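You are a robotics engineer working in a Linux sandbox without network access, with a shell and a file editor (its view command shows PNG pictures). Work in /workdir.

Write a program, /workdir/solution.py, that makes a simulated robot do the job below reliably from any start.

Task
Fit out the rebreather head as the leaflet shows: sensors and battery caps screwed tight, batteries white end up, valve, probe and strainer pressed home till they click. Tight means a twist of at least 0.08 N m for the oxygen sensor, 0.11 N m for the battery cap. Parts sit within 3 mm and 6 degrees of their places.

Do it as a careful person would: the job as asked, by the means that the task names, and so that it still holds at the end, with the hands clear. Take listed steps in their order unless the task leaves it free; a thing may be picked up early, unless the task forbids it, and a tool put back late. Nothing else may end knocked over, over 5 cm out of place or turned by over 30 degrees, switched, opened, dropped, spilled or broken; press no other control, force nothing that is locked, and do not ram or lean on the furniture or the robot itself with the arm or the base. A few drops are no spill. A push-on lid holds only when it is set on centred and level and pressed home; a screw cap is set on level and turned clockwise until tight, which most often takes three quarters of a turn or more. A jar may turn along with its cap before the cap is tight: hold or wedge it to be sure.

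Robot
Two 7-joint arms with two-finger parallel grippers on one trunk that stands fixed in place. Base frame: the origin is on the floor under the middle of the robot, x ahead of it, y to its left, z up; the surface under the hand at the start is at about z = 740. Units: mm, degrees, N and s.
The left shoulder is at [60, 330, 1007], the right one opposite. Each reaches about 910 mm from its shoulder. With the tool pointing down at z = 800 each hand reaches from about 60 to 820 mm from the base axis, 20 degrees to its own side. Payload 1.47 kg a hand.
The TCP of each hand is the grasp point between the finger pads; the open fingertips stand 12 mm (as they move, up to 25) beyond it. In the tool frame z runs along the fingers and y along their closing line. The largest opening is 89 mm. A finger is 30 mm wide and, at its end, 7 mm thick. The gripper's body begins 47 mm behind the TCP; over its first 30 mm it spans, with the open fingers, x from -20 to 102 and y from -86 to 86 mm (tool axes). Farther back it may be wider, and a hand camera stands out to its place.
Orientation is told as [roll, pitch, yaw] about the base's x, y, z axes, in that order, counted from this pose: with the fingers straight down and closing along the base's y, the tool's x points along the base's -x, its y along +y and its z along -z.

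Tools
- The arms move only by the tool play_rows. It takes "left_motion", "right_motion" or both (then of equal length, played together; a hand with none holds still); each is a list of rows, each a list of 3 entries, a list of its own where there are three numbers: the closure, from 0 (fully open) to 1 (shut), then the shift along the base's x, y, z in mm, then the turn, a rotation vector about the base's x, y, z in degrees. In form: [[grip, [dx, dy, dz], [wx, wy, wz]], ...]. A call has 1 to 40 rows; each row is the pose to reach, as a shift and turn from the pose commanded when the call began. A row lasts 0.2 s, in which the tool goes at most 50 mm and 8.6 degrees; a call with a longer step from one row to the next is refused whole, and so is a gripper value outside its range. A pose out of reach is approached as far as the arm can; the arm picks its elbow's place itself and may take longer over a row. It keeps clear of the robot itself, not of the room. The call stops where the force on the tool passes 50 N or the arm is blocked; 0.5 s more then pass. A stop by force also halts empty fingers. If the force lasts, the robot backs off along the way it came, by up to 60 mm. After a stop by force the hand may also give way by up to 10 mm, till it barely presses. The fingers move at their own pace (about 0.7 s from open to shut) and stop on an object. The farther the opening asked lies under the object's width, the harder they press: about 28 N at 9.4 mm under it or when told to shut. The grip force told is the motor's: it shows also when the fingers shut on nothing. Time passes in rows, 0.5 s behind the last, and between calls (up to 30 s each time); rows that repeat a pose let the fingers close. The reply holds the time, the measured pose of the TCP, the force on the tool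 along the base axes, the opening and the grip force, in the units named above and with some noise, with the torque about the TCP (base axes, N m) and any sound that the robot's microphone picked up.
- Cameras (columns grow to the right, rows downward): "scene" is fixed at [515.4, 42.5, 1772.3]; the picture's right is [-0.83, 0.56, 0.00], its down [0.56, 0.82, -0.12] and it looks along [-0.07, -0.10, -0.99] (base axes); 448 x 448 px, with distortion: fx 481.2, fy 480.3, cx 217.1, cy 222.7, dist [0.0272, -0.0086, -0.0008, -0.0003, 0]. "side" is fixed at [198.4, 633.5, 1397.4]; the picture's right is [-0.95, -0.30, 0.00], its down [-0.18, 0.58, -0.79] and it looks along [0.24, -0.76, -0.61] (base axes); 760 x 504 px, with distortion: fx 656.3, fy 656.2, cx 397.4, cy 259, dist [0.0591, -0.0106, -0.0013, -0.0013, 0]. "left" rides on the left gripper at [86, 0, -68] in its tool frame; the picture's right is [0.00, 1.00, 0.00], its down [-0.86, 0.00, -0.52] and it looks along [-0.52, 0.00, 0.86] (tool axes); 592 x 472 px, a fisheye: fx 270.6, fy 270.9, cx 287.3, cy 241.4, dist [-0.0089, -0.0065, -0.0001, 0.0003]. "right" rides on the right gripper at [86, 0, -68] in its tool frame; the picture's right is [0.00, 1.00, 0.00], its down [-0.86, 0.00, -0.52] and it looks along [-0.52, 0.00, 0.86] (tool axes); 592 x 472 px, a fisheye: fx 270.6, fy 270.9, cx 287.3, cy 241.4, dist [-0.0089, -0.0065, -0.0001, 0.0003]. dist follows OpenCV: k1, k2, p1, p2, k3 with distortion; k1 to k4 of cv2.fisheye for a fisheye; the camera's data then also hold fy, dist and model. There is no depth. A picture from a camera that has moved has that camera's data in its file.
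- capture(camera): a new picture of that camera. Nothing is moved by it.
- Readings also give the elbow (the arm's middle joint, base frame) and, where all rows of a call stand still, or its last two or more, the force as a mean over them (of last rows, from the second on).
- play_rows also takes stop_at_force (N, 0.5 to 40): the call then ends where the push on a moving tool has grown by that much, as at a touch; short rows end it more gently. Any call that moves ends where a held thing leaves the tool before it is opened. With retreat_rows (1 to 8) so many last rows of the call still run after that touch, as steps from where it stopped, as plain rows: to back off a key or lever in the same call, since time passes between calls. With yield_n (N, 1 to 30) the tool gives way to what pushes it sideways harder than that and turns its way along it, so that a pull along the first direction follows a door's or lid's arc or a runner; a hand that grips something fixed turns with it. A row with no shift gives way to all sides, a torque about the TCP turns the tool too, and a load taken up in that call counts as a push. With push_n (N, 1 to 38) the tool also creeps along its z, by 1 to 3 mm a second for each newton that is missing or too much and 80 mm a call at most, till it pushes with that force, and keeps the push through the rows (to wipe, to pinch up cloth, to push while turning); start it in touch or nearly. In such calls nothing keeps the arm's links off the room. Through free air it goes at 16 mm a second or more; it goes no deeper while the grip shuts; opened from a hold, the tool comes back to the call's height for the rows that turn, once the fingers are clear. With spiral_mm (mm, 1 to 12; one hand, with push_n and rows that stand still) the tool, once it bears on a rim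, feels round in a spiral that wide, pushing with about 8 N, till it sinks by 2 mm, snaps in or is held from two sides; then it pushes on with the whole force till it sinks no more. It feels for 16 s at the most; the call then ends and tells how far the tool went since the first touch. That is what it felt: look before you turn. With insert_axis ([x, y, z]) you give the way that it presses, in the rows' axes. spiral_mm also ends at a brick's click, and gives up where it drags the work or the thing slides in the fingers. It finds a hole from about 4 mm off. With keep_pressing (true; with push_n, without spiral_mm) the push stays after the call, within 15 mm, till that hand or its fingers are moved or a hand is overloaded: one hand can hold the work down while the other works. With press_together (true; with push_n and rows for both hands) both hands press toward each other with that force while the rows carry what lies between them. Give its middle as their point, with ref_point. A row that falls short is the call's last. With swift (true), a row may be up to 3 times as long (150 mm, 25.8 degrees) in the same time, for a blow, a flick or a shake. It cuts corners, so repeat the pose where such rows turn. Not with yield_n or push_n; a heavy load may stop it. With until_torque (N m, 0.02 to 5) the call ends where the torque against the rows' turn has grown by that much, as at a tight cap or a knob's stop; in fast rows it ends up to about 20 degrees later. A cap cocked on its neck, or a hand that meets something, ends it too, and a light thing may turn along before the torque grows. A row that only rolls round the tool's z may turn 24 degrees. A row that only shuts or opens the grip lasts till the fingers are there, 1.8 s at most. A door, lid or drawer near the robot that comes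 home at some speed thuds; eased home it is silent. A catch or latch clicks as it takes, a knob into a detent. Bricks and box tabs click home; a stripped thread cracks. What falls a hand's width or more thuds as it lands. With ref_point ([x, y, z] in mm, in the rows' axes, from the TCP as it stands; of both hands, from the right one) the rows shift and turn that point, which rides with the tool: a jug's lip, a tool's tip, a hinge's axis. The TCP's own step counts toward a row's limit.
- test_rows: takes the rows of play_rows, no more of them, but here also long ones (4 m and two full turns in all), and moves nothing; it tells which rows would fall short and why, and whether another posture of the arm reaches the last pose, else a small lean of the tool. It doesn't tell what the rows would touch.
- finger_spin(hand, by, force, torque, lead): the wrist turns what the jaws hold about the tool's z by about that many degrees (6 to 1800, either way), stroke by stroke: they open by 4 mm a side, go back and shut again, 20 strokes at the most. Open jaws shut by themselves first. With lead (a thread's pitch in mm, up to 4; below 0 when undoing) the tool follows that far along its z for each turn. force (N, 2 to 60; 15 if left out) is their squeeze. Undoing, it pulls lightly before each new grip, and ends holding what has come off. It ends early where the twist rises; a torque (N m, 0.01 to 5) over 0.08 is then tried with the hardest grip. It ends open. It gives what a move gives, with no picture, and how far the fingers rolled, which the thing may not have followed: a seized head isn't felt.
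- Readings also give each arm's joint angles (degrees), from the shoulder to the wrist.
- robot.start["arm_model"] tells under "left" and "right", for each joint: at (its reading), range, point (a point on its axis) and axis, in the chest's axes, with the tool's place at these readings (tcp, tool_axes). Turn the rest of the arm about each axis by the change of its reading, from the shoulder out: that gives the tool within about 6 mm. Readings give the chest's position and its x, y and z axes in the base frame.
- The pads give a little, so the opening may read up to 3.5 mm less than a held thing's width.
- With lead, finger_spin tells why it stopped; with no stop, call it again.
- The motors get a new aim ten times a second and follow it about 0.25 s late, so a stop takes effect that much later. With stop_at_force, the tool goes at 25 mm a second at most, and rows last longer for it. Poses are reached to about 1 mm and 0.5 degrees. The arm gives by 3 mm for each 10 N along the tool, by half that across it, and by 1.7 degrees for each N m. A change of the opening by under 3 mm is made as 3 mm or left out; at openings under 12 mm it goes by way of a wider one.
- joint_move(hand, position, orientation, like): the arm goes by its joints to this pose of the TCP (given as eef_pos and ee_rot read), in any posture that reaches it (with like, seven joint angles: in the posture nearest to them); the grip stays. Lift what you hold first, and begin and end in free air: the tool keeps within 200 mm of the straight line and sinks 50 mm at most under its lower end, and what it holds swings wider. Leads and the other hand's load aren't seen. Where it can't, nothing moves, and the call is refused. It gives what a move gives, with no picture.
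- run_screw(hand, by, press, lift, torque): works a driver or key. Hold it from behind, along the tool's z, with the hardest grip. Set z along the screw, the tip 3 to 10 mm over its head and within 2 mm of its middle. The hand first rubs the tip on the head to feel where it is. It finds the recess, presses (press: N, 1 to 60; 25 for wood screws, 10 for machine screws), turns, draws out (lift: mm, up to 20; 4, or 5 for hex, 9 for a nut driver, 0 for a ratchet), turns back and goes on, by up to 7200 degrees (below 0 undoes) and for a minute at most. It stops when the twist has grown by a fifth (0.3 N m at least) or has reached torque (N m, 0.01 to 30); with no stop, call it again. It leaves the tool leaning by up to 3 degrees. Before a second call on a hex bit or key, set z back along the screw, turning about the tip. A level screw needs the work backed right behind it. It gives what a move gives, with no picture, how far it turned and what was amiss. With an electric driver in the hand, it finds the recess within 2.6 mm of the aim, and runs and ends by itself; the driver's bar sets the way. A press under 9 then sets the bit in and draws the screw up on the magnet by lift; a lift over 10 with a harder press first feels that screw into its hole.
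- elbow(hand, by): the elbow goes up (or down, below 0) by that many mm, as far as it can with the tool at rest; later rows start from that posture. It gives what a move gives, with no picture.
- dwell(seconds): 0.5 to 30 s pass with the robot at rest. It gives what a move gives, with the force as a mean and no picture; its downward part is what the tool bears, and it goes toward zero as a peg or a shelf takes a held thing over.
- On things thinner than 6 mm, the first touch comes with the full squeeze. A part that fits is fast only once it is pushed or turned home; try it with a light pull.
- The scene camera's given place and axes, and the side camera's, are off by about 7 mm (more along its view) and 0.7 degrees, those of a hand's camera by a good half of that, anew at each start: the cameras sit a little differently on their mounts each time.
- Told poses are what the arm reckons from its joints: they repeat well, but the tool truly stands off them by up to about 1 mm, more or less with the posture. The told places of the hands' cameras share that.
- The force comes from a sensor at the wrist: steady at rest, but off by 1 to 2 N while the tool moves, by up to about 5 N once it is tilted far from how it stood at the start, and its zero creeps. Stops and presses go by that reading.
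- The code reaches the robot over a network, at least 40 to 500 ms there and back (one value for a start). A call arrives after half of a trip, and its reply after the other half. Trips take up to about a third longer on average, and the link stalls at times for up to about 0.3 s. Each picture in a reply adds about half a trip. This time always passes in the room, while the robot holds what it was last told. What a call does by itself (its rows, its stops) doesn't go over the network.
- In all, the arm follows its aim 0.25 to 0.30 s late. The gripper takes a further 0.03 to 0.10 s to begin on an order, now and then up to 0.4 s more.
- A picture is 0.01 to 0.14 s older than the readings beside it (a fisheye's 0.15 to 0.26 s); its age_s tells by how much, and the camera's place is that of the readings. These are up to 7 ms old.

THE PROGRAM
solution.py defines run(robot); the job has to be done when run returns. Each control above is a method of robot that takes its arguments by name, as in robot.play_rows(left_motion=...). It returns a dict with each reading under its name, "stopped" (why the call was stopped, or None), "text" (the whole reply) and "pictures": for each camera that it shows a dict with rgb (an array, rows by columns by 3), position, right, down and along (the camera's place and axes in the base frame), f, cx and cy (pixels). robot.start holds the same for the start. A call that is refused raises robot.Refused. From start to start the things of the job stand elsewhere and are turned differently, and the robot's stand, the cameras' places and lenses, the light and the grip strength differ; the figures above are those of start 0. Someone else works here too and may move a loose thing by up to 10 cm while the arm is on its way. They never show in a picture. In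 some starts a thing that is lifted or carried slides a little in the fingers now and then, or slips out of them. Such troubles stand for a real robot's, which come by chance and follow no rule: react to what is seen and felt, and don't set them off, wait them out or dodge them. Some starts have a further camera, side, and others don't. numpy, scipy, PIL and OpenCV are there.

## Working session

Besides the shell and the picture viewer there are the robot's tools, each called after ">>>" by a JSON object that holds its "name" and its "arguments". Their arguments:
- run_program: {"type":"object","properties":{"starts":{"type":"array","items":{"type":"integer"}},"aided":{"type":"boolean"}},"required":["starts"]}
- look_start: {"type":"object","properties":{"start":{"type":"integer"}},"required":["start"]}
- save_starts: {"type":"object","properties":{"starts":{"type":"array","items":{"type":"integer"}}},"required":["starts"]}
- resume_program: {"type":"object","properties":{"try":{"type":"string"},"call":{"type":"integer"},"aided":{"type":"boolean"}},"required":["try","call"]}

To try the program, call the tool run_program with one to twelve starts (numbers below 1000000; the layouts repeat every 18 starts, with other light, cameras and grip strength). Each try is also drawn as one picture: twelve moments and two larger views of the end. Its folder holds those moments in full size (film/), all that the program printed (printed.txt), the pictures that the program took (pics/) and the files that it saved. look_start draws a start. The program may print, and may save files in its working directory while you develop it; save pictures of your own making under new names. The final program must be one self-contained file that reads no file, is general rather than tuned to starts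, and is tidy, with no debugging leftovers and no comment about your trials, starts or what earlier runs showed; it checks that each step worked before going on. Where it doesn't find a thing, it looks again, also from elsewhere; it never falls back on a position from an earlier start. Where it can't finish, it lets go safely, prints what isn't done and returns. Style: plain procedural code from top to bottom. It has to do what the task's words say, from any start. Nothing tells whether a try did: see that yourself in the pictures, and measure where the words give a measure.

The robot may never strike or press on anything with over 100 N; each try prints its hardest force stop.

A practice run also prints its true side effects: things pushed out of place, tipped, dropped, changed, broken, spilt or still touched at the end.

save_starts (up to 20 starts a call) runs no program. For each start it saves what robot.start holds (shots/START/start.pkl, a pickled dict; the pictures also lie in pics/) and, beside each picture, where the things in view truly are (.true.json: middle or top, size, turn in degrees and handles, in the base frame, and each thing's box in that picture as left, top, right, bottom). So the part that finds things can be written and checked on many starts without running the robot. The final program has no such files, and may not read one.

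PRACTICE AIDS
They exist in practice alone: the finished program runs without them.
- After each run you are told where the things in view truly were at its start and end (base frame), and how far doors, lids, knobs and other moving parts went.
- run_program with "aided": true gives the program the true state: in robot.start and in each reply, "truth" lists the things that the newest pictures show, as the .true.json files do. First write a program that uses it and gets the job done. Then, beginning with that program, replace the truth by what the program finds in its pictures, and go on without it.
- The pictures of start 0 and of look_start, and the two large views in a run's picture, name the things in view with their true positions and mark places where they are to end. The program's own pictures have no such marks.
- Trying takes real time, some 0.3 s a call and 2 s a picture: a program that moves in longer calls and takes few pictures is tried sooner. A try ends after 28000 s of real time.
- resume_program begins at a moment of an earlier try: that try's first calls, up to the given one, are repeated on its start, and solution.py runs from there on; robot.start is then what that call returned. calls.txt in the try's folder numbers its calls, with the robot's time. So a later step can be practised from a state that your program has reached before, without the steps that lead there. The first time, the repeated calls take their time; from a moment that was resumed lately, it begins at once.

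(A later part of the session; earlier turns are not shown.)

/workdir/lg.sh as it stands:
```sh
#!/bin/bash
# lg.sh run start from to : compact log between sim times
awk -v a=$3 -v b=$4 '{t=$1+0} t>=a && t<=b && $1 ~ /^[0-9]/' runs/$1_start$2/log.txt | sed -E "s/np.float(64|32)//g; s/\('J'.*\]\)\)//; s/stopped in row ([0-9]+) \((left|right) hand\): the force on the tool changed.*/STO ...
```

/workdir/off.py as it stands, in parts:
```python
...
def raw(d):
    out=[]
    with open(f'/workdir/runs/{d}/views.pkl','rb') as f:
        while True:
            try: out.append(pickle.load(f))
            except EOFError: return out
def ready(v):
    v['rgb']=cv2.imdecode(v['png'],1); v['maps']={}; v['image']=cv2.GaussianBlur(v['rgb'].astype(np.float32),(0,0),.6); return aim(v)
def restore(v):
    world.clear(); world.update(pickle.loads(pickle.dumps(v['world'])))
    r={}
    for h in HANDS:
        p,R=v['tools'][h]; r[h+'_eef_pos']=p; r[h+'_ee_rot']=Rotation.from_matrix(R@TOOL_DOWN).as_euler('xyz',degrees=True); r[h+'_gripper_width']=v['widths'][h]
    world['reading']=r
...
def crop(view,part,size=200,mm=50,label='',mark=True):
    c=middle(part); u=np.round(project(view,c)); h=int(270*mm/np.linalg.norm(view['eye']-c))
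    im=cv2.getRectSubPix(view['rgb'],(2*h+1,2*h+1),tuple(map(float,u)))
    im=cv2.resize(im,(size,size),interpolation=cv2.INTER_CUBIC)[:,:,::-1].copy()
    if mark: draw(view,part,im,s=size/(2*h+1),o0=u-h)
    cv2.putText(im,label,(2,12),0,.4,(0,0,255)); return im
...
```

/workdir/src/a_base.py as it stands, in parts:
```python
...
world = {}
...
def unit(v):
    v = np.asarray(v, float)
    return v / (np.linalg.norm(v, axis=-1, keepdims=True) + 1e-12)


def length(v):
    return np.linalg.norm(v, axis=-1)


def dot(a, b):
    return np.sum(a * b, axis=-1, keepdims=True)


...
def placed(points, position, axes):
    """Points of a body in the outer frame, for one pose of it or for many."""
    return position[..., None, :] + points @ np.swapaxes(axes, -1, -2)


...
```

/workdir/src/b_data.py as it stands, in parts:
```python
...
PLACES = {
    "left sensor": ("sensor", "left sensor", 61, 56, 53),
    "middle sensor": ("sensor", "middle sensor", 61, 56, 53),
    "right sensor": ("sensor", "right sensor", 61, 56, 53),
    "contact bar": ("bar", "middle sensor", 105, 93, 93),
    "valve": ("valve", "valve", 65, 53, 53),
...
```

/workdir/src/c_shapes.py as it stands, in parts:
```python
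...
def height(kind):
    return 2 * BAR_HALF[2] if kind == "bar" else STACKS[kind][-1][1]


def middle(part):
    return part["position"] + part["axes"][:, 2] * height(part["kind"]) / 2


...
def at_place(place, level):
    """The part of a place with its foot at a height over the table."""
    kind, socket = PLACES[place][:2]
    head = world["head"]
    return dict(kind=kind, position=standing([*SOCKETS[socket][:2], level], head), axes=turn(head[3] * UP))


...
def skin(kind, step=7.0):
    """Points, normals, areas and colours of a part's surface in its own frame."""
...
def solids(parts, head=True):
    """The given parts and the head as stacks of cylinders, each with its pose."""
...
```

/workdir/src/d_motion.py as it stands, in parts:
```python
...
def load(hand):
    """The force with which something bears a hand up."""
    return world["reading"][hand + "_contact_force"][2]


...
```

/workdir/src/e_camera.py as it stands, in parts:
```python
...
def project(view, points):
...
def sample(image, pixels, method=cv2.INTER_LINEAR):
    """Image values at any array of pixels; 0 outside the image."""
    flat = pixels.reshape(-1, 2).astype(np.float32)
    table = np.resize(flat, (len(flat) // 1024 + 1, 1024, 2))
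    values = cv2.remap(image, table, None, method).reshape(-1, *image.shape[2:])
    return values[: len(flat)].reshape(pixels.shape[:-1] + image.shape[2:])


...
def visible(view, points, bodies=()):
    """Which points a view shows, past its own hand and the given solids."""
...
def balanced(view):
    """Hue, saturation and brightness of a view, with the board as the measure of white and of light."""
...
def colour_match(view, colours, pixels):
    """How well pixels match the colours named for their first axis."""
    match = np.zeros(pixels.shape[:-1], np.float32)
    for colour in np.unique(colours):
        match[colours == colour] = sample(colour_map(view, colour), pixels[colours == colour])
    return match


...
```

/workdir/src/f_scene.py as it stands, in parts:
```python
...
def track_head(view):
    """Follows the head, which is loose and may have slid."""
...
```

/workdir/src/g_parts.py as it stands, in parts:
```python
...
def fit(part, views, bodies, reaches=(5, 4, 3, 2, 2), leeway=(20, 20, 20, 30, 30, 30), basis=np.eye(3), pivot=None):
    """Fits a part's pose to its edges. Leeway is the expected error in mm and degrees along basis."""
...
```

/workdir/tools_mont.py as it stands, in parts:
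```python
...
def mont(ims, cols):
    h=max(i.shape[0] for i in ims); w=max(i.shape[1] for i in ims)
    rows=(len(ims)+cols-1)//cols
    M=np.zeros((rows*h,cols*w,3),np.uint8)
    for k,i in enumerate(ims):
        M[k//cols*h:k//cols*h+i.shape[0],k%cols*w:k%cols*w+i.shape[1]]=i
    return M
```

```bash
cd /workdir && ./lg.sh 014 29 660 775 200 | sed 's/.stops so far.*//' | grep -v "look "; grep -A14 "find_loose_parts" runs/014_start29/log.txt | grep probe
```

```text
 661.3 . l 6 [641.0, 48.6, 847.7] [-0.3, 0.0, 149.8] F [-0.1, -0.6, -0.5] w 31.6 
 662.6 < fit_head ((0.82), head [580.6 20. 740.9 0.3]
 662.6 < seen_in_place (valve, np.True_)
 662.6 > fill [probe]
 662.6 < plan ((4.8), (left, array([427.6, -66.3, 760.1]), hold p[ 0. 0. 61.] pitch 0.0 roll 0.0 e-1.00))
 662.6 > pick [left]
 668.1 . l 12 {swift: True} [427.5, -66.6, 890.0] [-0.4, -0.2, 79.3] F [-0.3, -0.7, -0.3] w 31.6 
 672.3 . l 14 {swift: True} [441.9, -69.3, 824.6] [-0.1, -7.2, 169.4] F [-0.2, -0.9, -0.3] w 31.6 
 672.3 < inspect probe c[427.2 -66.4 759.6] a[-0.98, 0.19, -0.08] e0.76 c0.85 err [-0.8 0.6 1.6] tilt 94.8/90
 677.2 . l 12 {swift: True} [440.1, -69.0, 825.1] [0.0, -5.4, 169.4] F [-0.1, -0.9, -0.1] w 31.6 
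 677.2 grasp hold p[17.7 0. 16.9] pitch -100.0 roll 0.0 e-1.00 lean 5
 677.2 > close_on [left]
 680.3 . l 11 {stop_at_force: 5} [435.0, -68.1, 779.8] [-0.1, -5.5, 169.4] F [0.0, -0.6, -0.2] w 31.6 
 681.5 . l 1 [435.2, -68.2, 780.2] [-0.1, -5.4, 169.4] F [0.1, -0.6, 0.0] w 0.0 
 683.0 . l 1 [435.2, -68.2, 780.2] [-0.1, -5.4, 169.4] F [-0.2, -0.7, -0.1] w 32.0 
 684.3 . l 2 [440.0, -68.5, 825.4] [0.0, -5.4, 169.4] F [-0.2, -0.6, -0.3] w 32.0 
 684.3 ! close_on the left hand missed the probe
 684.3 ! pick the left hand missed the probe
 684.3 ! fill the left hand missed the probe
 684.3 > survey [probe]
 689.1 . l 19 {swift: True} [369.6, 500.2, 997.2] [0.2, -0.1, -151.1] F [0.0, -0.6, -0.4] w 88.4 
 691.2 . r 6 {swift: True} [369.8, -500.0, 997.4] [0.0, -0.1, 150.9] F [-0.2, 0.5, 0.0] w 88.8 
 694.6 . l 12 {swift: True} [465.5, 174.5, 976.7] [-0.2, 12.0, 158.9] F [-0.2, -0.4, -0.4] w 88.4 
 694.6 . r 12 {swift: True} [466.0, -139.4, 975.4] [0.1, 11.9, -155.2] F [-0.3, 0.5, 0.2] w 88.8 
 698.2 . l 8 {swift: True} [622.3, 204.7, 976.2] [0.2, 12.2, 167.2] F [-0.1, -0.5, -0.4] w 88.4 
 698.2 . r 8 {swift: True} [622.9, -169.0, 975.0] [-0.3, 11.9, -164.2] F [0.0, 0.4, 0.2] w 88.8 
 702.2 . l 9 {swift: True} [531.2, 355.2, 976.1] [-0.1, 12.1, -176.9] F [-0.4, -0.5, -0.1] w 88.4 
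 702.2 . r 9 {swift: True} [529.9, -321.2, 975.7] [0.0, 11.9, -179.1] F [-0.2, 0.5, 0.4] w 88.8 
 702.2 < fit_head ((0.93), head [580.2 20.2 739.5 0.2] true )
 702.2 < seen_in_place (probe, np.False_)
 702.2 < find_loose_parts 
 702.2 > fill [probe]
 702.2 < plan (inf, (left, array([495.7, -47. , 760.2]), None))
 702.2 > rearrange [probe]
 702.2 > pick [right]
 713.4 . l 9 {swift: True} [370.1, 500.1, 996.8] [0.0, 0.0, -151.3] F [-0.1, -0.9, -0.2] w 88.4 
 716.7 . r 11 {swift: True} [495.4, -47.2, 875.5] [0.0, 0.0, -101.1] F [0.0, 0.3, 0.2] w 30.8 
 721.2 . r 16 {swift: True} [468.1, -41.3, 823.4] [-0.1, -2.9, -11.1] F [-0.1, 0.4, 0.0] w 30.8 
 721.2 < inspect probe c[495.6 -47.3 758.3] a[-0.99, 0.17, 0.0] e0.74 c0.89 err [-0.4 0.7 -0.7] tilt 89.9/90
 725.7 . r 12 {swift: True} [471.3, -43.3, 823.1] [0.0, 0.3, -9.2] F [0.0, 0.4, 0.3] w 30.8 
 725.7 grasp hold p[-49. 0. 20.] pitch 90.0 roll 0.0 e-1.00 lean 0
 725.7 > close_on [right]
 728.6 . r 10 {stop_at_force: 5} [471.2, -42.9, 778.2] [0.0, 0.3, -9.2] F [-0.3, 0.2, 0.4] w 30.8 
 730.1 . r 1 [471.2, -42.9, 778.3] [0.0, 0.3, -9.7] F [-0.2, 0.3, 0.2] w 14.8 
 731.5 . r 3 [471.8, -43.5, 803.0] [0.0, 0.2, -9.7] F [0.0, 0.3, 0.0] w 14.8 foot 43.5 
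 731.5 > put_down [right]
 737.5 . r 22 {swift: True} [567.8, -127.8, 803.9] [0.1, 0.1, 180.0] F [-0.2, 0.2, 0.1] w 14.8 
 740.5 . r 9 {stop_at_force: 3} [567.7, -128.3, 777.6] [0.1, 0.1, 180.0] F [-0.3, 0.6, 0.3] w 14.8 foot 18.2 STOP9
 741.7 . r 1 [567.6, -128.3, 777.6] [0.1, 0.0, 180.0] F [-0.2, 0.7, 0.2] w 22.4 
 743.0 . r 2 [567.3, -128.6, 822.8] [0.1, 0.1, 179.9] F [-0.2, 0.3, -0.2] w 22.4 
 743.0 < plan ((6.3), (left, array([ 542.8, -128.2, 757.7]), hold p[ 0. 0. 61.] pitch 0.0 roll 0.0 e-1.00))
 743.0 > pick [left]
 748.1 . r 16 {swift: True} [369.8, -499.9, 997.1] [0.0, 0.0, 151.2] F [-0.1, 0.6, 0.1] w 22.4 
 753.2 . l 18 {swift: True} [542.9, -128.3, 876.0] [0.1, -0.2, 90.1] F [-0.5, -0.8, -0.4] w 31.2 
 757.8 . l 16 {swift: True} [536.2, -128.0, 822.7] [-0.1, -0.2, -179.9] F [-0.4, -0.5, -0.2] w 31.2 
 757.8 < inspect probe c[ 543.2 -127.3 758.8] a[1.0, 0.01, 0.01] e0.69 c0.87 err [ 0.2 0.7 -0.2] tilt 89.4/90
 762.3 . l 12 {swift: True} [536.1, -127.3, 823.4] [0.0, 0.5, -179.9] F [-0.6, -0.9, -0.5] w 31.2 
 762.3 grasp hold p[-18. 0. 20.] pitch 90.0 roll 0.0 e-1.00 lean 1
 762.3 > close_on [left]
 765.1 . l 10 {stop_at_force: 5} [536.3, -127.3, 778.0] [0.0, 0.5, -179.9] F [-0.4, -1.0, -0.4] w 31.2 
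 766.6 . l 1 [536.4, -127.3, 778.4] [0.0, 0.5, -179.9] F [-0.2, -1.0, 0.1] w 14.8 
 768.1 . l 3 [536.4, -127.2, 804.1] [0.0, 0.5, -179.9] F [-0.4, -0.7, -0.4] w 14.8 foot 44.7 
 768.1 > hand_over [left]
 772.5 . l 16 {swift: True} [522.5, -77.1, 910.2] [0.1, 45.1, 90.2] F [-0.4, -1.1, -0.8] w 14.8 
            probe c[427.6 -66.3 760.1] a[-0.98, 0.19, -0.05] e0.73 c0.84 err [-0.4  0.7  2.1] tilt 93.0/90
            probe c[495.7 -47.  760.2] a[-0.98, 0.19, -0.05] e0.69 c0.84 err [-0.3  1.   1.2] tilt 92.9/90
 702.2  > fill ['probe']
 702.2   > rearrange ['probe']
```

```bash
cd /workdir && cat u7.py; grep -h "seen_in_place" runs/014_start{20,21,26,29,31}/log.txt | sed 's/np.//; s/cpu [0-9.]* //' | awk '{printf "%s %s%s%s%s | ", $1,$4,$5,$6,$7} END {print ""}' | fold -w 220
```

```text
exec(open('/workdir/off.py').read())
def truly(place,T):
    kind=PLACES[place][0]; p=at_place(place,PLACES[place][4])
    return min([length(middle(p)-t['centre']) for t in T if NAMES.get(t['name'])==kind]+[99])
def vis_colour(part,views,bodies):
    pts,nrm,ar,col=skin(part['kind'],4.0); pts=placed(pts,part['position'],part['axes']); nrm=nrm@part['axes'].T; a=b=0
    for v in views:
        w=np.maximum(dot(nrm,unit(v['eye']-pts))[:,0],0)*ar*visible(v,pts+.6*nrm,bodies+solids([part],head=False))
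        a+=np.sum(w*colour_match(v,col,project(v,pts))); b+=w.sum()
    return a/(b+1e-6)
res={}
for s in (0,3,7,9,10,14,17):
    V=raw(f'011_start{s}'); i=0
    for i,v in enumerate(V):
        if v['stack']==['fill']: vs=[v]; mode='one'
        elif v['stack']==['survey'] and V[i-1]['stack']!=['survey']: vs=V[i:i+6]; mode='sur'
        else: continue
        restore(vs[-1]); vs=[ready(dict(x)) for x in vs]; T=sum([x['truth'] for x in vs],[])
        fitted=[p for p in PLACES if truly(p,T)<3]; world['fitted']={p:PLACES[p][4] for p in fitted}
        try: track_head(vs[0])
        except Setback: print('lost',s,i)
        todo=[p for p in PLACES if p not in fitted]
        for place,dz in [(p,d) for p in fitted[-1:] for d in (0,-6)]+[(p,0) for p in todo[:1] if mode=='sur' or p in('middle sensor','probe','right battery','right cap','sleeve','strainer','contact bar')]:
            part=at_place(place,PLACES[place][4]+dz); bodies=solids([at_place(*it) for it in world['fitted'].items() if it[0]!=place])
            f=fit(part,vs,bodies,(3,2,2),(.5,.5,.2,.5,.5,.5))
            res.setdefault((mode,'off' if dz else place in fitted,PLACES[place][0]),[]).append('%.2f/%.2f/%.1f'%(f['edges'],vis_colour(f,vs,bodies),length(middle(f)-middle(part))))
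for k in sorted(res,key=str): print(k,' '.join(res[k][:14]))
213.9 ('leftsensor',True_) | 357.8 ('middlesensor',True_) | 512.7 ('rightsensor',True_) | 545.8 ('contactbar',True_) | 630.3 ('valve',True_) | 731.4 ('probe',True_) | 772.4 ('leftbattery',False_) | 790.7 ('leftbattery',T
rue_) | 867.1 ('rightbattery',False_) | 885.7 ('rightbattery',True_) | 1030.9 ('leftcap',True_) | 1160.1 ('rightcap',True_) | 1222.8 ('tube',False_) | 1241.0 ('tube',False_) | 1328.6 ('tube',True_) | 1402.2 ('sleeve',Tru
e_) | 1448.8 ('strainer',True_) | 249.5 ('leftsensor',True_) | 401.7 ('middlesensor',True_) | 556.2 ('rightsensor',True_) | 596.0 ('contactbar',True_) | 785.8 ('valve',True_) | 852.6 ('valve',True_) | 919.1 ('valve',True
_) | 988.1 ('valve',False_) | 1074.0 ('valve',False_) | 205.5 ('leftsensor',True_) | 361.6 ('middlesensor',True_) | 524.8 ('rightsensor',True_) | 565.9 ('contactbar',True_) | 661.1 ('valve',True_) | 835.1 ('probe',False_
) | 947.5 ('probe',True_) | 992.4 ('leftbattery',False_) | 1014.6 ('leftbattery',True_) | 1111.7 ('rightbattery',False_) | 1134.0 ('rightbattery',True_) | 1291.5 ('leftcap',True_) | 1454.2 ('rightcap',True_) | 1501.1 ('t
ube',True_) | 1549.8 ('sleeve',True_) | 1625.5 ('strainer',True_) | 248.1 ('leftsensor',True_) | 390.1 ('middlesensor',True_) | 541.7 ('rightsensor',True_) | 575.8 ('contactbar',True_) | 662.6 ('valve',True_) | 702.2 ('p
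robe',False_) | 815.9 ('probe',True_) | 861.7 ('leftbattery',True_) | 906.5 ('rightbattery',True_) | 1038.4 ('leftcap',True_) | 1167.2 ('rightcap',True_) | 1230.8 ('tube',False_) | 1257.7 ('tube',False_) | 1323.9 ('tube'
,False_) | 1387.3 ('tube',False_) | 1446.6 ('tube',False_) | 1504.7 ('tube',True_) | 1551.5 ('sleeve',True_) | 1593.9 ('strainer',True_) | 266.7 ('leftsensor',True_) | 406.6 ('middlesensor',True_) | 553.4 ('rightsensor',
True_) | 593.8 ('contactbar',True_) | 730.4 ('valve',True_) | 801.6 ('probe',True_) | 848.7 ('leftbattery',True_) | 901.9 ('rightbattery',True_) | 1046.5 ('leftcap',True_) | 1181.5 ('rightcap',True_) | 1218.8 ('tube',Tru
e_) | 1260.6 ('sleeve',True_) | 1306.4 ('strainer',True_) | 
```

```bash
cd /workdir && cat > u9.py <<'E'
exec(open('/workdir/off.py').read())
def parts_of(place, views):
    others = solids([at_place(*item) for item in world["fitted"].items() if item[0] != place])
    leeway = (0.5, 0.5, 0.2, 0.5, 0.5, 0.5)
    on_rim, *inside = (fit(at_place(place, level), views, others, (3, 2, 2), leeway) for level in PLACES[place][2:])
    part = max(inside, key=lambda part: part["edges"])
    points, normals, areas, colours = skin(part["kind"], 4.0)
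    areas = areas * (points[:, 2] > 0.6 * height(part["kind"])) * (colours != "dark")
    points, normals = placed(points + 0.6 * normals, part["position"], part["axes"]), normals @ part["axes"].T
    bodies = others + solids([part], head=False)
    matched, shown = 0, 1; H=[]
    for view in views:
        weights = np.maximum(dot(normals, unit(view["eye"] - points))[:, 0], 0) * areas * visible(view, points, bodies)
        matched, shown = matched + weights @ colour_match(view, colours, project(view, points)), shown + weights.sum()
        H.append(sample(np.dstack(balanced(view)),project(view,points))[weights>0.3*weights.max()])
    H=np.concatenate(H)
    return part,'col %.2f e %.2f rim %.2f'%(matched/shown,part['edges'],on_rim['edges'])+' hsv '+str(np.round(np.percentile(H,[15,50,85],axis=0).T,2).tolist())
ims=[]
for s in (20,26,29,31):
    V=raw(f'014_start{s}')
    for i,v in enumerate(V):
        if v['stack']!=['fill']: continue
        restore(v); place=list(world['fitted'])[-1]
        if PLACES[place][0] not in('battery','tube'): continue
        v=ready(v); track_head(v); part,txt=parts_of(place,[v]); print(s,i,place,txt)
        ims.append(crop(v,dict(part),240,55,f'{s} {place}'))
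cv2.imwrite('v/u9.png',mont(ims,6))
E
cat tools_mont.py; python3 u9.py | sed -E 's/(\.[0-9]{2})[0-9]+/\1/g'
```

```text
import cv2, numpy as np, pickle, sys
def mont(ims, cols):
    h=max(i.shape[0] for i in ims); w=max(i.shape[1] for i in ims)
    rows=(len(ims)+cols-1)//cols
    M=np.zeros((rows*h,cols*w,3),np.uint8)
    for k,i in enumerate(ims):
        M[k//cols*h:k//cols*h+i.shape[0],k%cols*w:k%cols*w+i.shape[1]]=i
    return M
20 66 left battery col 0.18 e 0.75 rim 0.26 hsv [[194.99, 210.79, 212.21], [0.12, 0.21, 0.22], [0.62, 0.86, 1.08]]
20 79 right battery col 0.19 e 0.61 rim 0.24 hsv [[187.8, 210.18, 212.98], [0.07, 0.21, 0.22], [0.53, 0.82, 0.94]]
20 104 tube col 0.17 e 0.73 rim 0.37 hsv [[199.17, 202.93, 207.03], [0.13, 0.16, 0.22], [0.32, 0.4, 0.48]]
26 86 left battery col 0.25 e 0.71 rim 0.28 hsv [[197.66, 213.22, 215.48], [0.12, 0.18, 0.2], [0.54, 0.67, 0.78]]
26 99 right battery col 0.18 e 0.52 rim 0.23 hsv [[197.83, 209.76, 216.03], [0.09, 0.18, 0.29], [0.47, 0.62, 0.72]]
26 122 tube col 0.56 e 0.78 rim 0.37 hsv [[201.6, 210.4, 216.67], [0.12, 0.14, 0.18], [0.42, 0.48, 0.6]]
29 74 left battery col 0.88 e 0.77 rim 0.21 hsv [[66.01, 88.56, 212.54], [0.03, 0.03, 0.15], [0.7, 1.34, 1.35]]
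29 79 right battery col 0.40 e 0.75 rim 0.26 hsv [[199.53, 213.68, 218.35], [0.09, 0.16, 0.22], [0.43, 0.73, 0.8]]
29 98 tube col 0.10 e 0.74 rim 0.40 hsv [[197.38, 206.56, 214.51], [0.1, 0.16, 0.18], [0.32, 0.36, 0.45]]
31 66 left battery col 0.39 e 0.79 rim 0.31 hsv [[200.27, 213.32, 216.37], [0.13, 0.17, 0.21], [0.56, 0.76, 0.82]]
31 71 right battery col 0.85 e 0.86 rim 0.28 hsv [[200.55, 208.13, 213.62], [0.03, 0.05, 0.17], [0.67, 1.34, 1.36]]
31 88 tube col 0.49 e 0.85 rim 0.38 hsv [[203.64, 207.15, 210.73], [0.11, 0.13, 0.16], [0.42, 0.45, 0.5]]
```

View /workdir/v/u9.png

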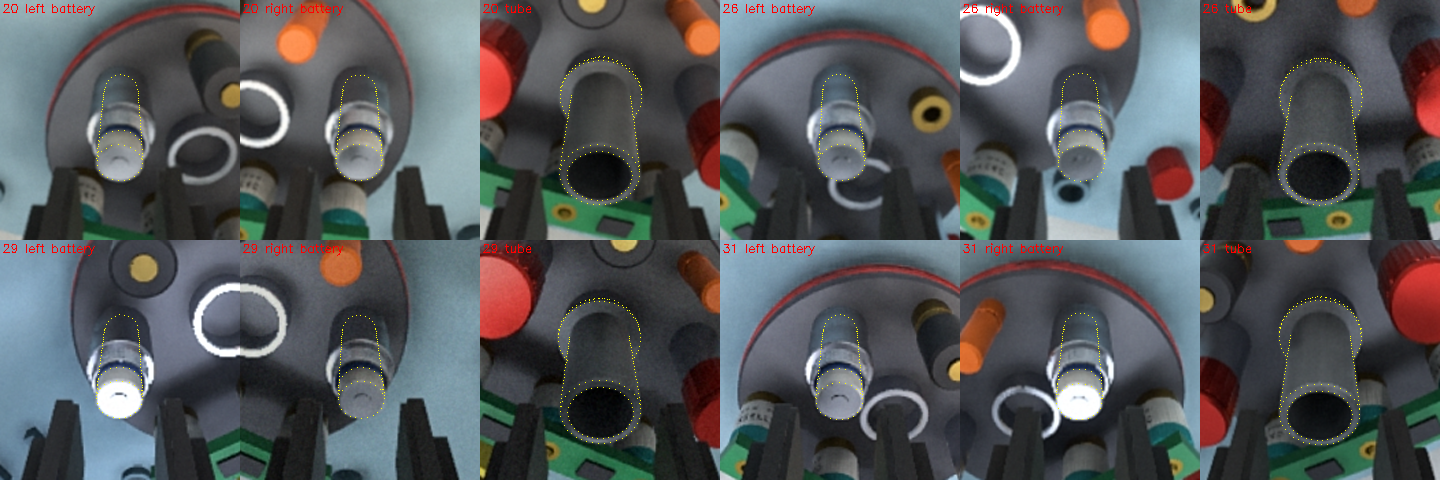

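```bash
cd /workdir && cat > u10.py <<'E'
import os; os.environ['OMP_NUM_THREADS']=os.environ['OPENBLAS_NUM_THREADS']='1'
exec(open('/workdir/u9.py').read().split('ims=[]')[0])
from multiprocessing import Pool
def truly(place,T):
    kind=PLACES[place][0]; p=at_place(place,PLACES[place][4])
    return min([length(middle(p)-t['centre']) for t in T if NAMES.get(t['name'])==kind]+[99])
def one(d):
    res=[]; V=raw(d)
    for i,v in enumerate(V):
        if v['stack']==['fill']: vs=[v]; mode='one'
        elif v['stack']==['survey'] and V[i-1]['stack']!=['survey']: vs=V[i:i+6]; mode='sur'
        else: continue
        restore(vs[-1]); vs=[ready(dict(x)) for x in vs]; T=sum([x['truth'] for x in vs],[])
        fitted=[p for p in PLACES if truly(p,T)<3.5]; world['fitted']={p:PLACES[p][4] for p in fitted}
        try: track_head(vs[0])
        except Setback: continue
        todo=[p for p in PLACES if p not in fitted]
        for place in fitted[-1:]+todo[:1]:
            try: txt=parts_of(place,vs)[1].split()
            except Exception as e: continue
            res.append(((PLACES[place][0],mode,place in fitted),tuple(float(txt[k]) for k in (1,3,5))))
    return res
with Pool(2) as P: R=sum(P.map(one,[f'011_start{s}' for s in (0,3,7,9,10,14,17)]+[f'014_start{s}' for s in (20,21,26,29,31)]),[])
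pickle.dump(R,open('u10.pkl','wb'))
for k in sorted({r[0] for r in R}):
    a=np.array([r[1] for r in R if r[0]==k]); print(k,len(a),'col %.2f-%.2f edges %.2f-%.2f  gain %.2f-%.2f'%(a[:,0].min(),a[:,0].max(),a[:,1].min(),a[:,1].max(),(a[:,1]-a[:,2]).min(),(a[:,1]-a[:,2]).max()))
E
time python3 u10.py
```

```text
('bar', 'one', False) 17 col 0.00-0.08 edges 0.09-0.34  gain -0.17-0.10
('bar', 'one', True) 11 col 0.73-0.76 edges 0.77-0.90  gain 0.49-0.74
('bar', 'sur', False) 6 col 0.03-0.04 edges 0.30-0.33  gain 0.02-0.04
('bar', 'sur', True) 14 col 0.71-0.76 edges 0.56-0.89  gain 0.18-0.50
('battery', 'one', False) 9 col 0.00-0.08 edges 0.00-0.32  gain -0.11-0.10
('battery', 'one', True) 10 col 0.18-0.88 edges 0.49-0.86  gain 0.26-0.58
('battery', 'sur', False) 4 col 0.05-0.11 edges 0.33-0.47  gain -0.02-0.11
('battery', 'sur', True) 5 col 0.46-0.65 edges 0.71-0.83  gain 0.24-0.41
('cap', 'one', False) 8 col 0.00-0.01 edges 0.24-0.44  gain 0.05-0.12
('cap', 'one', True) 10 col 0.96-0.98 edges 0.68-0.83  gain 0.37-0.47
('cap', 'sur', False) 1 col 0.00-0.00 edges 0.35-0.35  gain 0.07-0.07
('probe', 'one', False) 7 col 0.00-0.35 edges 0.22-0.42  gain 0.02-0.27
('probe', 'one', True) 6 col 0.60-0.93 edges 0.52-0.69  gain 0.11-0.25
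('probe', 'sur', False) 6 col 0.04-0.88 edges 0.31-0.78  gain 0.05-0.25
('probe', 'sur', True) 2 col 0.79-0.80 edges 0.56-0.60  gain 0.16-0.17
('sensor', 'one', False) 26 col 0.00-0.04 edges 0.20-0.38  gain -0.02-0.23
('sensor', 'one', True) 43 col 0.81-0.92 edges 0.72-0.85  gain 0.32-0.50
('sensor', 'sur', False) 10 col 0.01-0.01 edges 0.33-0.40  gain 0.02-0.10
('sensor', 'sur', True) 12 col 0.80-0.85 edges 0.71-0.91  gain 0.26-0.44
('sleeve', 'one', False) 4 col 0.00-0.00 edges 0.18-0.24  gain -0.12--0.02
('sleeve', 'one', True) 5 col 0.96-0.97 edges 0.77-0.83  gain 0.49-0.67
('sleeve', 'sur', False) 2 col 0.00-0.00 edges 0.26-0.27  gain -0.02--0.01
('strainer', 'one', False) 4 col 0.00-0.00 edges 0.25-0.35  gain 0.05-0.12
('strainer', 'one', True) 5 col 0.92-0.97 edges 0.69-0.82  gain 0.35-0.46
('tube', 'one', False) 4 col 0.06-0.13 edges 0.31-0.37  gain 0.04-0.14
('tube', 'one', True) 5 col 0.10-0.79 edges 0.73-0.85  gain 0.34-0.47
('tube', 'sur', True) 2 col 0.36-0.37 edges 0.84-0.87  gain 0.38-0.39
('valve', 'one', False) 18 col 0.00-0.47 edges 0.15-0.38  gain -0.10-0.15
('valve', 'one', True) 7 col 0.67-0.98 edges 0.36-0.65  gain 0.16-0.26
('valve', 'sur', False) 16 col 0.00-0.69 edges 0.34-0.60  gain 0.01-0.15
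('valve', 'sur', True) 6 col 0.71-0.92 edges 0.55-0.74  gain 0.29-0.44
real	0m47.283s
user	1m26.004s
sys	0m4.300s
```

```bash
cd /workdir && python3 - <<'E'
import pickle,numpy as np
R=pickle.load(open('u10.pkl','rb'))
for w in (0.5,0.7):
  print(w)
  for k in sorted({r[0][0] for r in R}):
    f=lambda t:sorted(round(w*c+2*e-r,2) for kk,(c,e,r) in R if kk[0]==k and kk[2]==t)
    print('  ',k,'neg',f(False)[-7:],'pos',f(True)[:4])
E
```

```text
0.5
   bar neg [0.34, 0.35, 0.36, 0.36, 0.38, 0.39, 0.48] pos [1.11, 1.2, 1.24, 1.33]
   battery neg [0.36, 0.37, 0.39, 0.4, 0.42, 0.55, 0.6] pos [0.84, 1.07, 1.2, 1.26]
   cap neg [0.36, 0.37, 0.42, 0.43, 0.44, 0.45, 0.49] pos [1.57, 1.6, 1.6, 1.62]
   probe neg [0.59, 0.6, 0.65, 0.76, 0.78, 0.86, 1.47] pos [1.05, 1.1, 1.12, 1.17]
   sensor neg [0.47, 0.48, 0.48, 0.5, 0.54, 0.6, 0.61] pos [1.37, 1.52, 1.52, 1.52]
   sleeve neg [0.08, 0.11, 0.16, 0.22, 0.25, 0.25] pos [1.74, 1.79, 1.89, 1.94]
   strainer neg [0.33, 0.34, 0.34, 0.47] pos [1.56, 1.59, 1.64, 1.73]
   tube neg [0.39, 0.51, 0.52, 0.54] pos [1.13, 1.17, 1.41, 1.43]
   valve neg [0.48, 0.49, 0.54, 0.64, 0.64, 0.7, 1.09] pos [1.01, 1.06, 1.12, 1.14]
0.7
   bar neg [0.35, 0.35, 0.37, 0.37, 0.39, 0.4, 0.5] pos [1.26, 1.35, 1.39, 1.48]
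   battery neg [0.36, 0.37, 0.41, 0.42, 0.43, 0.56, 0.61] pos [0.88, 1.11, 1.29, 1.31]
   cap neg [0.36, 0.37, 0.42, 0.43, 0.44, 0.45, 0.49] pos [1.76, 1.79, 1.8, 1.82]
   probe neg [0.61, 0.62, 0.69, 0.8, 0.82, 0.93, 1.65] pos [1.21, 1.27, 1.28, 1.32]
   sensor neg [0.47, 0.48, 0.48, 0.5, 0.54, 0.6, 0.61] pos [1.53, 1.69, 1.69, 1.7]
   sleeve neg [0.08, 0.11, 0.16, 0.22, 0.25, 0.25] pos [1.94, 1.99, 2.08, 2.13]
   strainer neg [0.33, 0.34, 0.34, 0.47] pos [1.75, 1.78, 1.83, 1.91]
   tube neg [0.4, 0.53, 0.55, 0.55] pos [1.15, 1.21, 1.48, 1.51]
   valve neg [0.49, 0.51, 0.6, 0.72, 0.72, 0.8, 1.23] pos [1.21, 1.22, 1.26, 1.28]
```

```bash
cd /workdir && grep -H " ! fill\| ! survey" runs/011_*/log.txt runs/014_*/log.txt | sed 's/runs.//; s/.log.txt://' | awk '{$1=$1};1' | cut -c1-110; grep -H "thud\|left the tool" runs/011_*/log.txt runs/014_*/log.txt | sed -E 's/runs.//; s/.log.txt://; s/ +/ /g; s/\(.J.*\)\)//' | cut -c1-250
```

```text
011_start0 253.7 ! fill the hands cannot meet
011_start0 590.4 ! fill the sensor is not seen in its place
011_start0 801.5 ! fill the valve did not click
011_start0 873.9 ! fill the probe lies badly in the right hand
011_start0 931.7 ! fill the hands cannot meet
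011_start1 392.9 ! fill the sensor lies badly in the right hand
011_start1 464.3 ! fill the sensor lies badly in the left hand
011_start1 536.0 ! fill the sensor lies badly in the left hand
011_start1 609.1 ! fill the sensor lies badly in the left hand
011_start1 679.4 ! fill the hands cannot meet
011_start1 755.9 ! fill the sensor lies badly in the left hand
011_start10 239.0 ! fill the sensor is not seen in its place
011_start10 457.3 ! fill the sensor lies badly in the right hand
011_start10 750.5 ! fill the valve lies badly in the right hand
011_start10 827.1 ! fill the valve lies badly in the right hand
011_start10 906.9 ! fill the valve lies badly in the right hand
011_start10 988.4 ! fill the valve lies badly in the right hand
011_start101067.9 ! fill the valve lies badly in the right hand
011_start101140.3 ! fill the valve lies badly in the right hand
011_start14 363.0 ! fill the sensor is not seen in its place
011_start14 590.6 ! fill the bar is not seen in its place
011_start17 117.2 ! fill the hands cannot meet
011_start17 195.8 ! fill the sensor lies badly in the right hand
011_start17 824.2 ! fill the valve is not seen in its place
011_start3 113.3 ! fill the sensor lies badly in the left hand
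011_start3 455.8 ! fill the hands cannot meet
011_start3 556.0 ! fill the sensor did not come tight
011_start3 578.0 ! fill the sensor is out of reach
011_start3 610.4 ! fill the sensor is out of reach
011_start3 641.7 ! fill the sensor is out of reach
011_start3 675.8 ! fill the sensor is out of reach
011_start5 287.0 ! fill the sensor lies badly in the right hand
011_start5 360.4 ! fill the sensor lies badly in the right hand
011_start5 435.4 ! fill the sensor lies badly in the right hand
011_start5 505.8 ! fill the sensor lies badly in the right hand
011_start5 585.0 ! fill the sensor lies badly in the right hand
011_start5 661.2 ! fill the sensor lies badly in the right hand
011_start7 108.5 ! fill the hands cannot meet
011_start7 631.6 ! fill the bar is not seen in its place
011_start7 689.9 ! fill no bar is to be seen
011_start9 506.0 ! fill the sensor is not seen in its place
011_start9 559.4 ! fill the sensor is not seen in its place
011_start9 613.4 ! fill the sensor is not seen in its place
011_start9 668.0 ! fill the sensor is not seen in its place
011_start9 721.2 ! fill the sensor is not seen in its place
011_start9 832.0 ! fill the hands cannot meet
011_start9 976.1 ! fill the probe lies badly in the right hand
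011_start91157.1 ! fill the probe did not click
011_start91290.8 ! fill the battery did not go into its socket
011_start91414.4 ! fill the battery did not go into its socket
011_start91553.2 ! fill the battery slipped out of the right hand
014_start20 772.4 ! fill the battery is not seen in its place
014_start20 867.1 ! fill the battery is not seen in its place
014_start201222.8 ! fill the tube is not seen in its place
014_start201280.7 ! fill no tube is to be seen
014_start21 765.7 ! fill the valve did not click
014_start21 832.4 ! fill the valve did not click
014_start21 898.2 ! fill the valve did not click
014_start21 967.9 ! fill the valve did not click
014_start211050.5 ! fill the valve is not where it was
014_start211103.6 ! fill no valve is to be seen
014_start26 777.1 ! fill the left hand missed the probe
014_start26 992.4 ! fill the battery is not seen in its place
014_start261111.7 ! fill the battery is not seen in its place
014_start29 684.3 ! fill the left hand missed the probe
014_start291230.8 ! fill the tube is not seen in its place
014_start291287.8 ! fill no tube is to be seen
014_start291353.4 ! fill no tube is to be seen
014_start291414.7 ! fill no tube is to be seen
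014_start291474.3 ! fill no tube is to be seen
011_start91553.2 . play_r r 9 [657.0, -28.7, 920.9] [-0.1, 4.7, -150.0] F [0.1, 0.7, 0.7] w 0.0 foot 111.0 stopped in row 6 (right hand): the held thing left the tool; the commanded pose is now the 
014_start211035.3 . play_r l 2 [422.9, -43.3, 851.2] [-0.1, 20.1, -150.1] F [1.1, 0.4, -0.4] w 31.8 ['heard: thud']
014_start26 681.1 . play_r l 12 {'swift': True} [437.2, -171.7, 889.6] [0.1, 0.1, 101.4] F [0.3, -0.4, 0.5] w 48.8  ['heard: thud', 'stops so far: 1, the hardest at 50 N']
```

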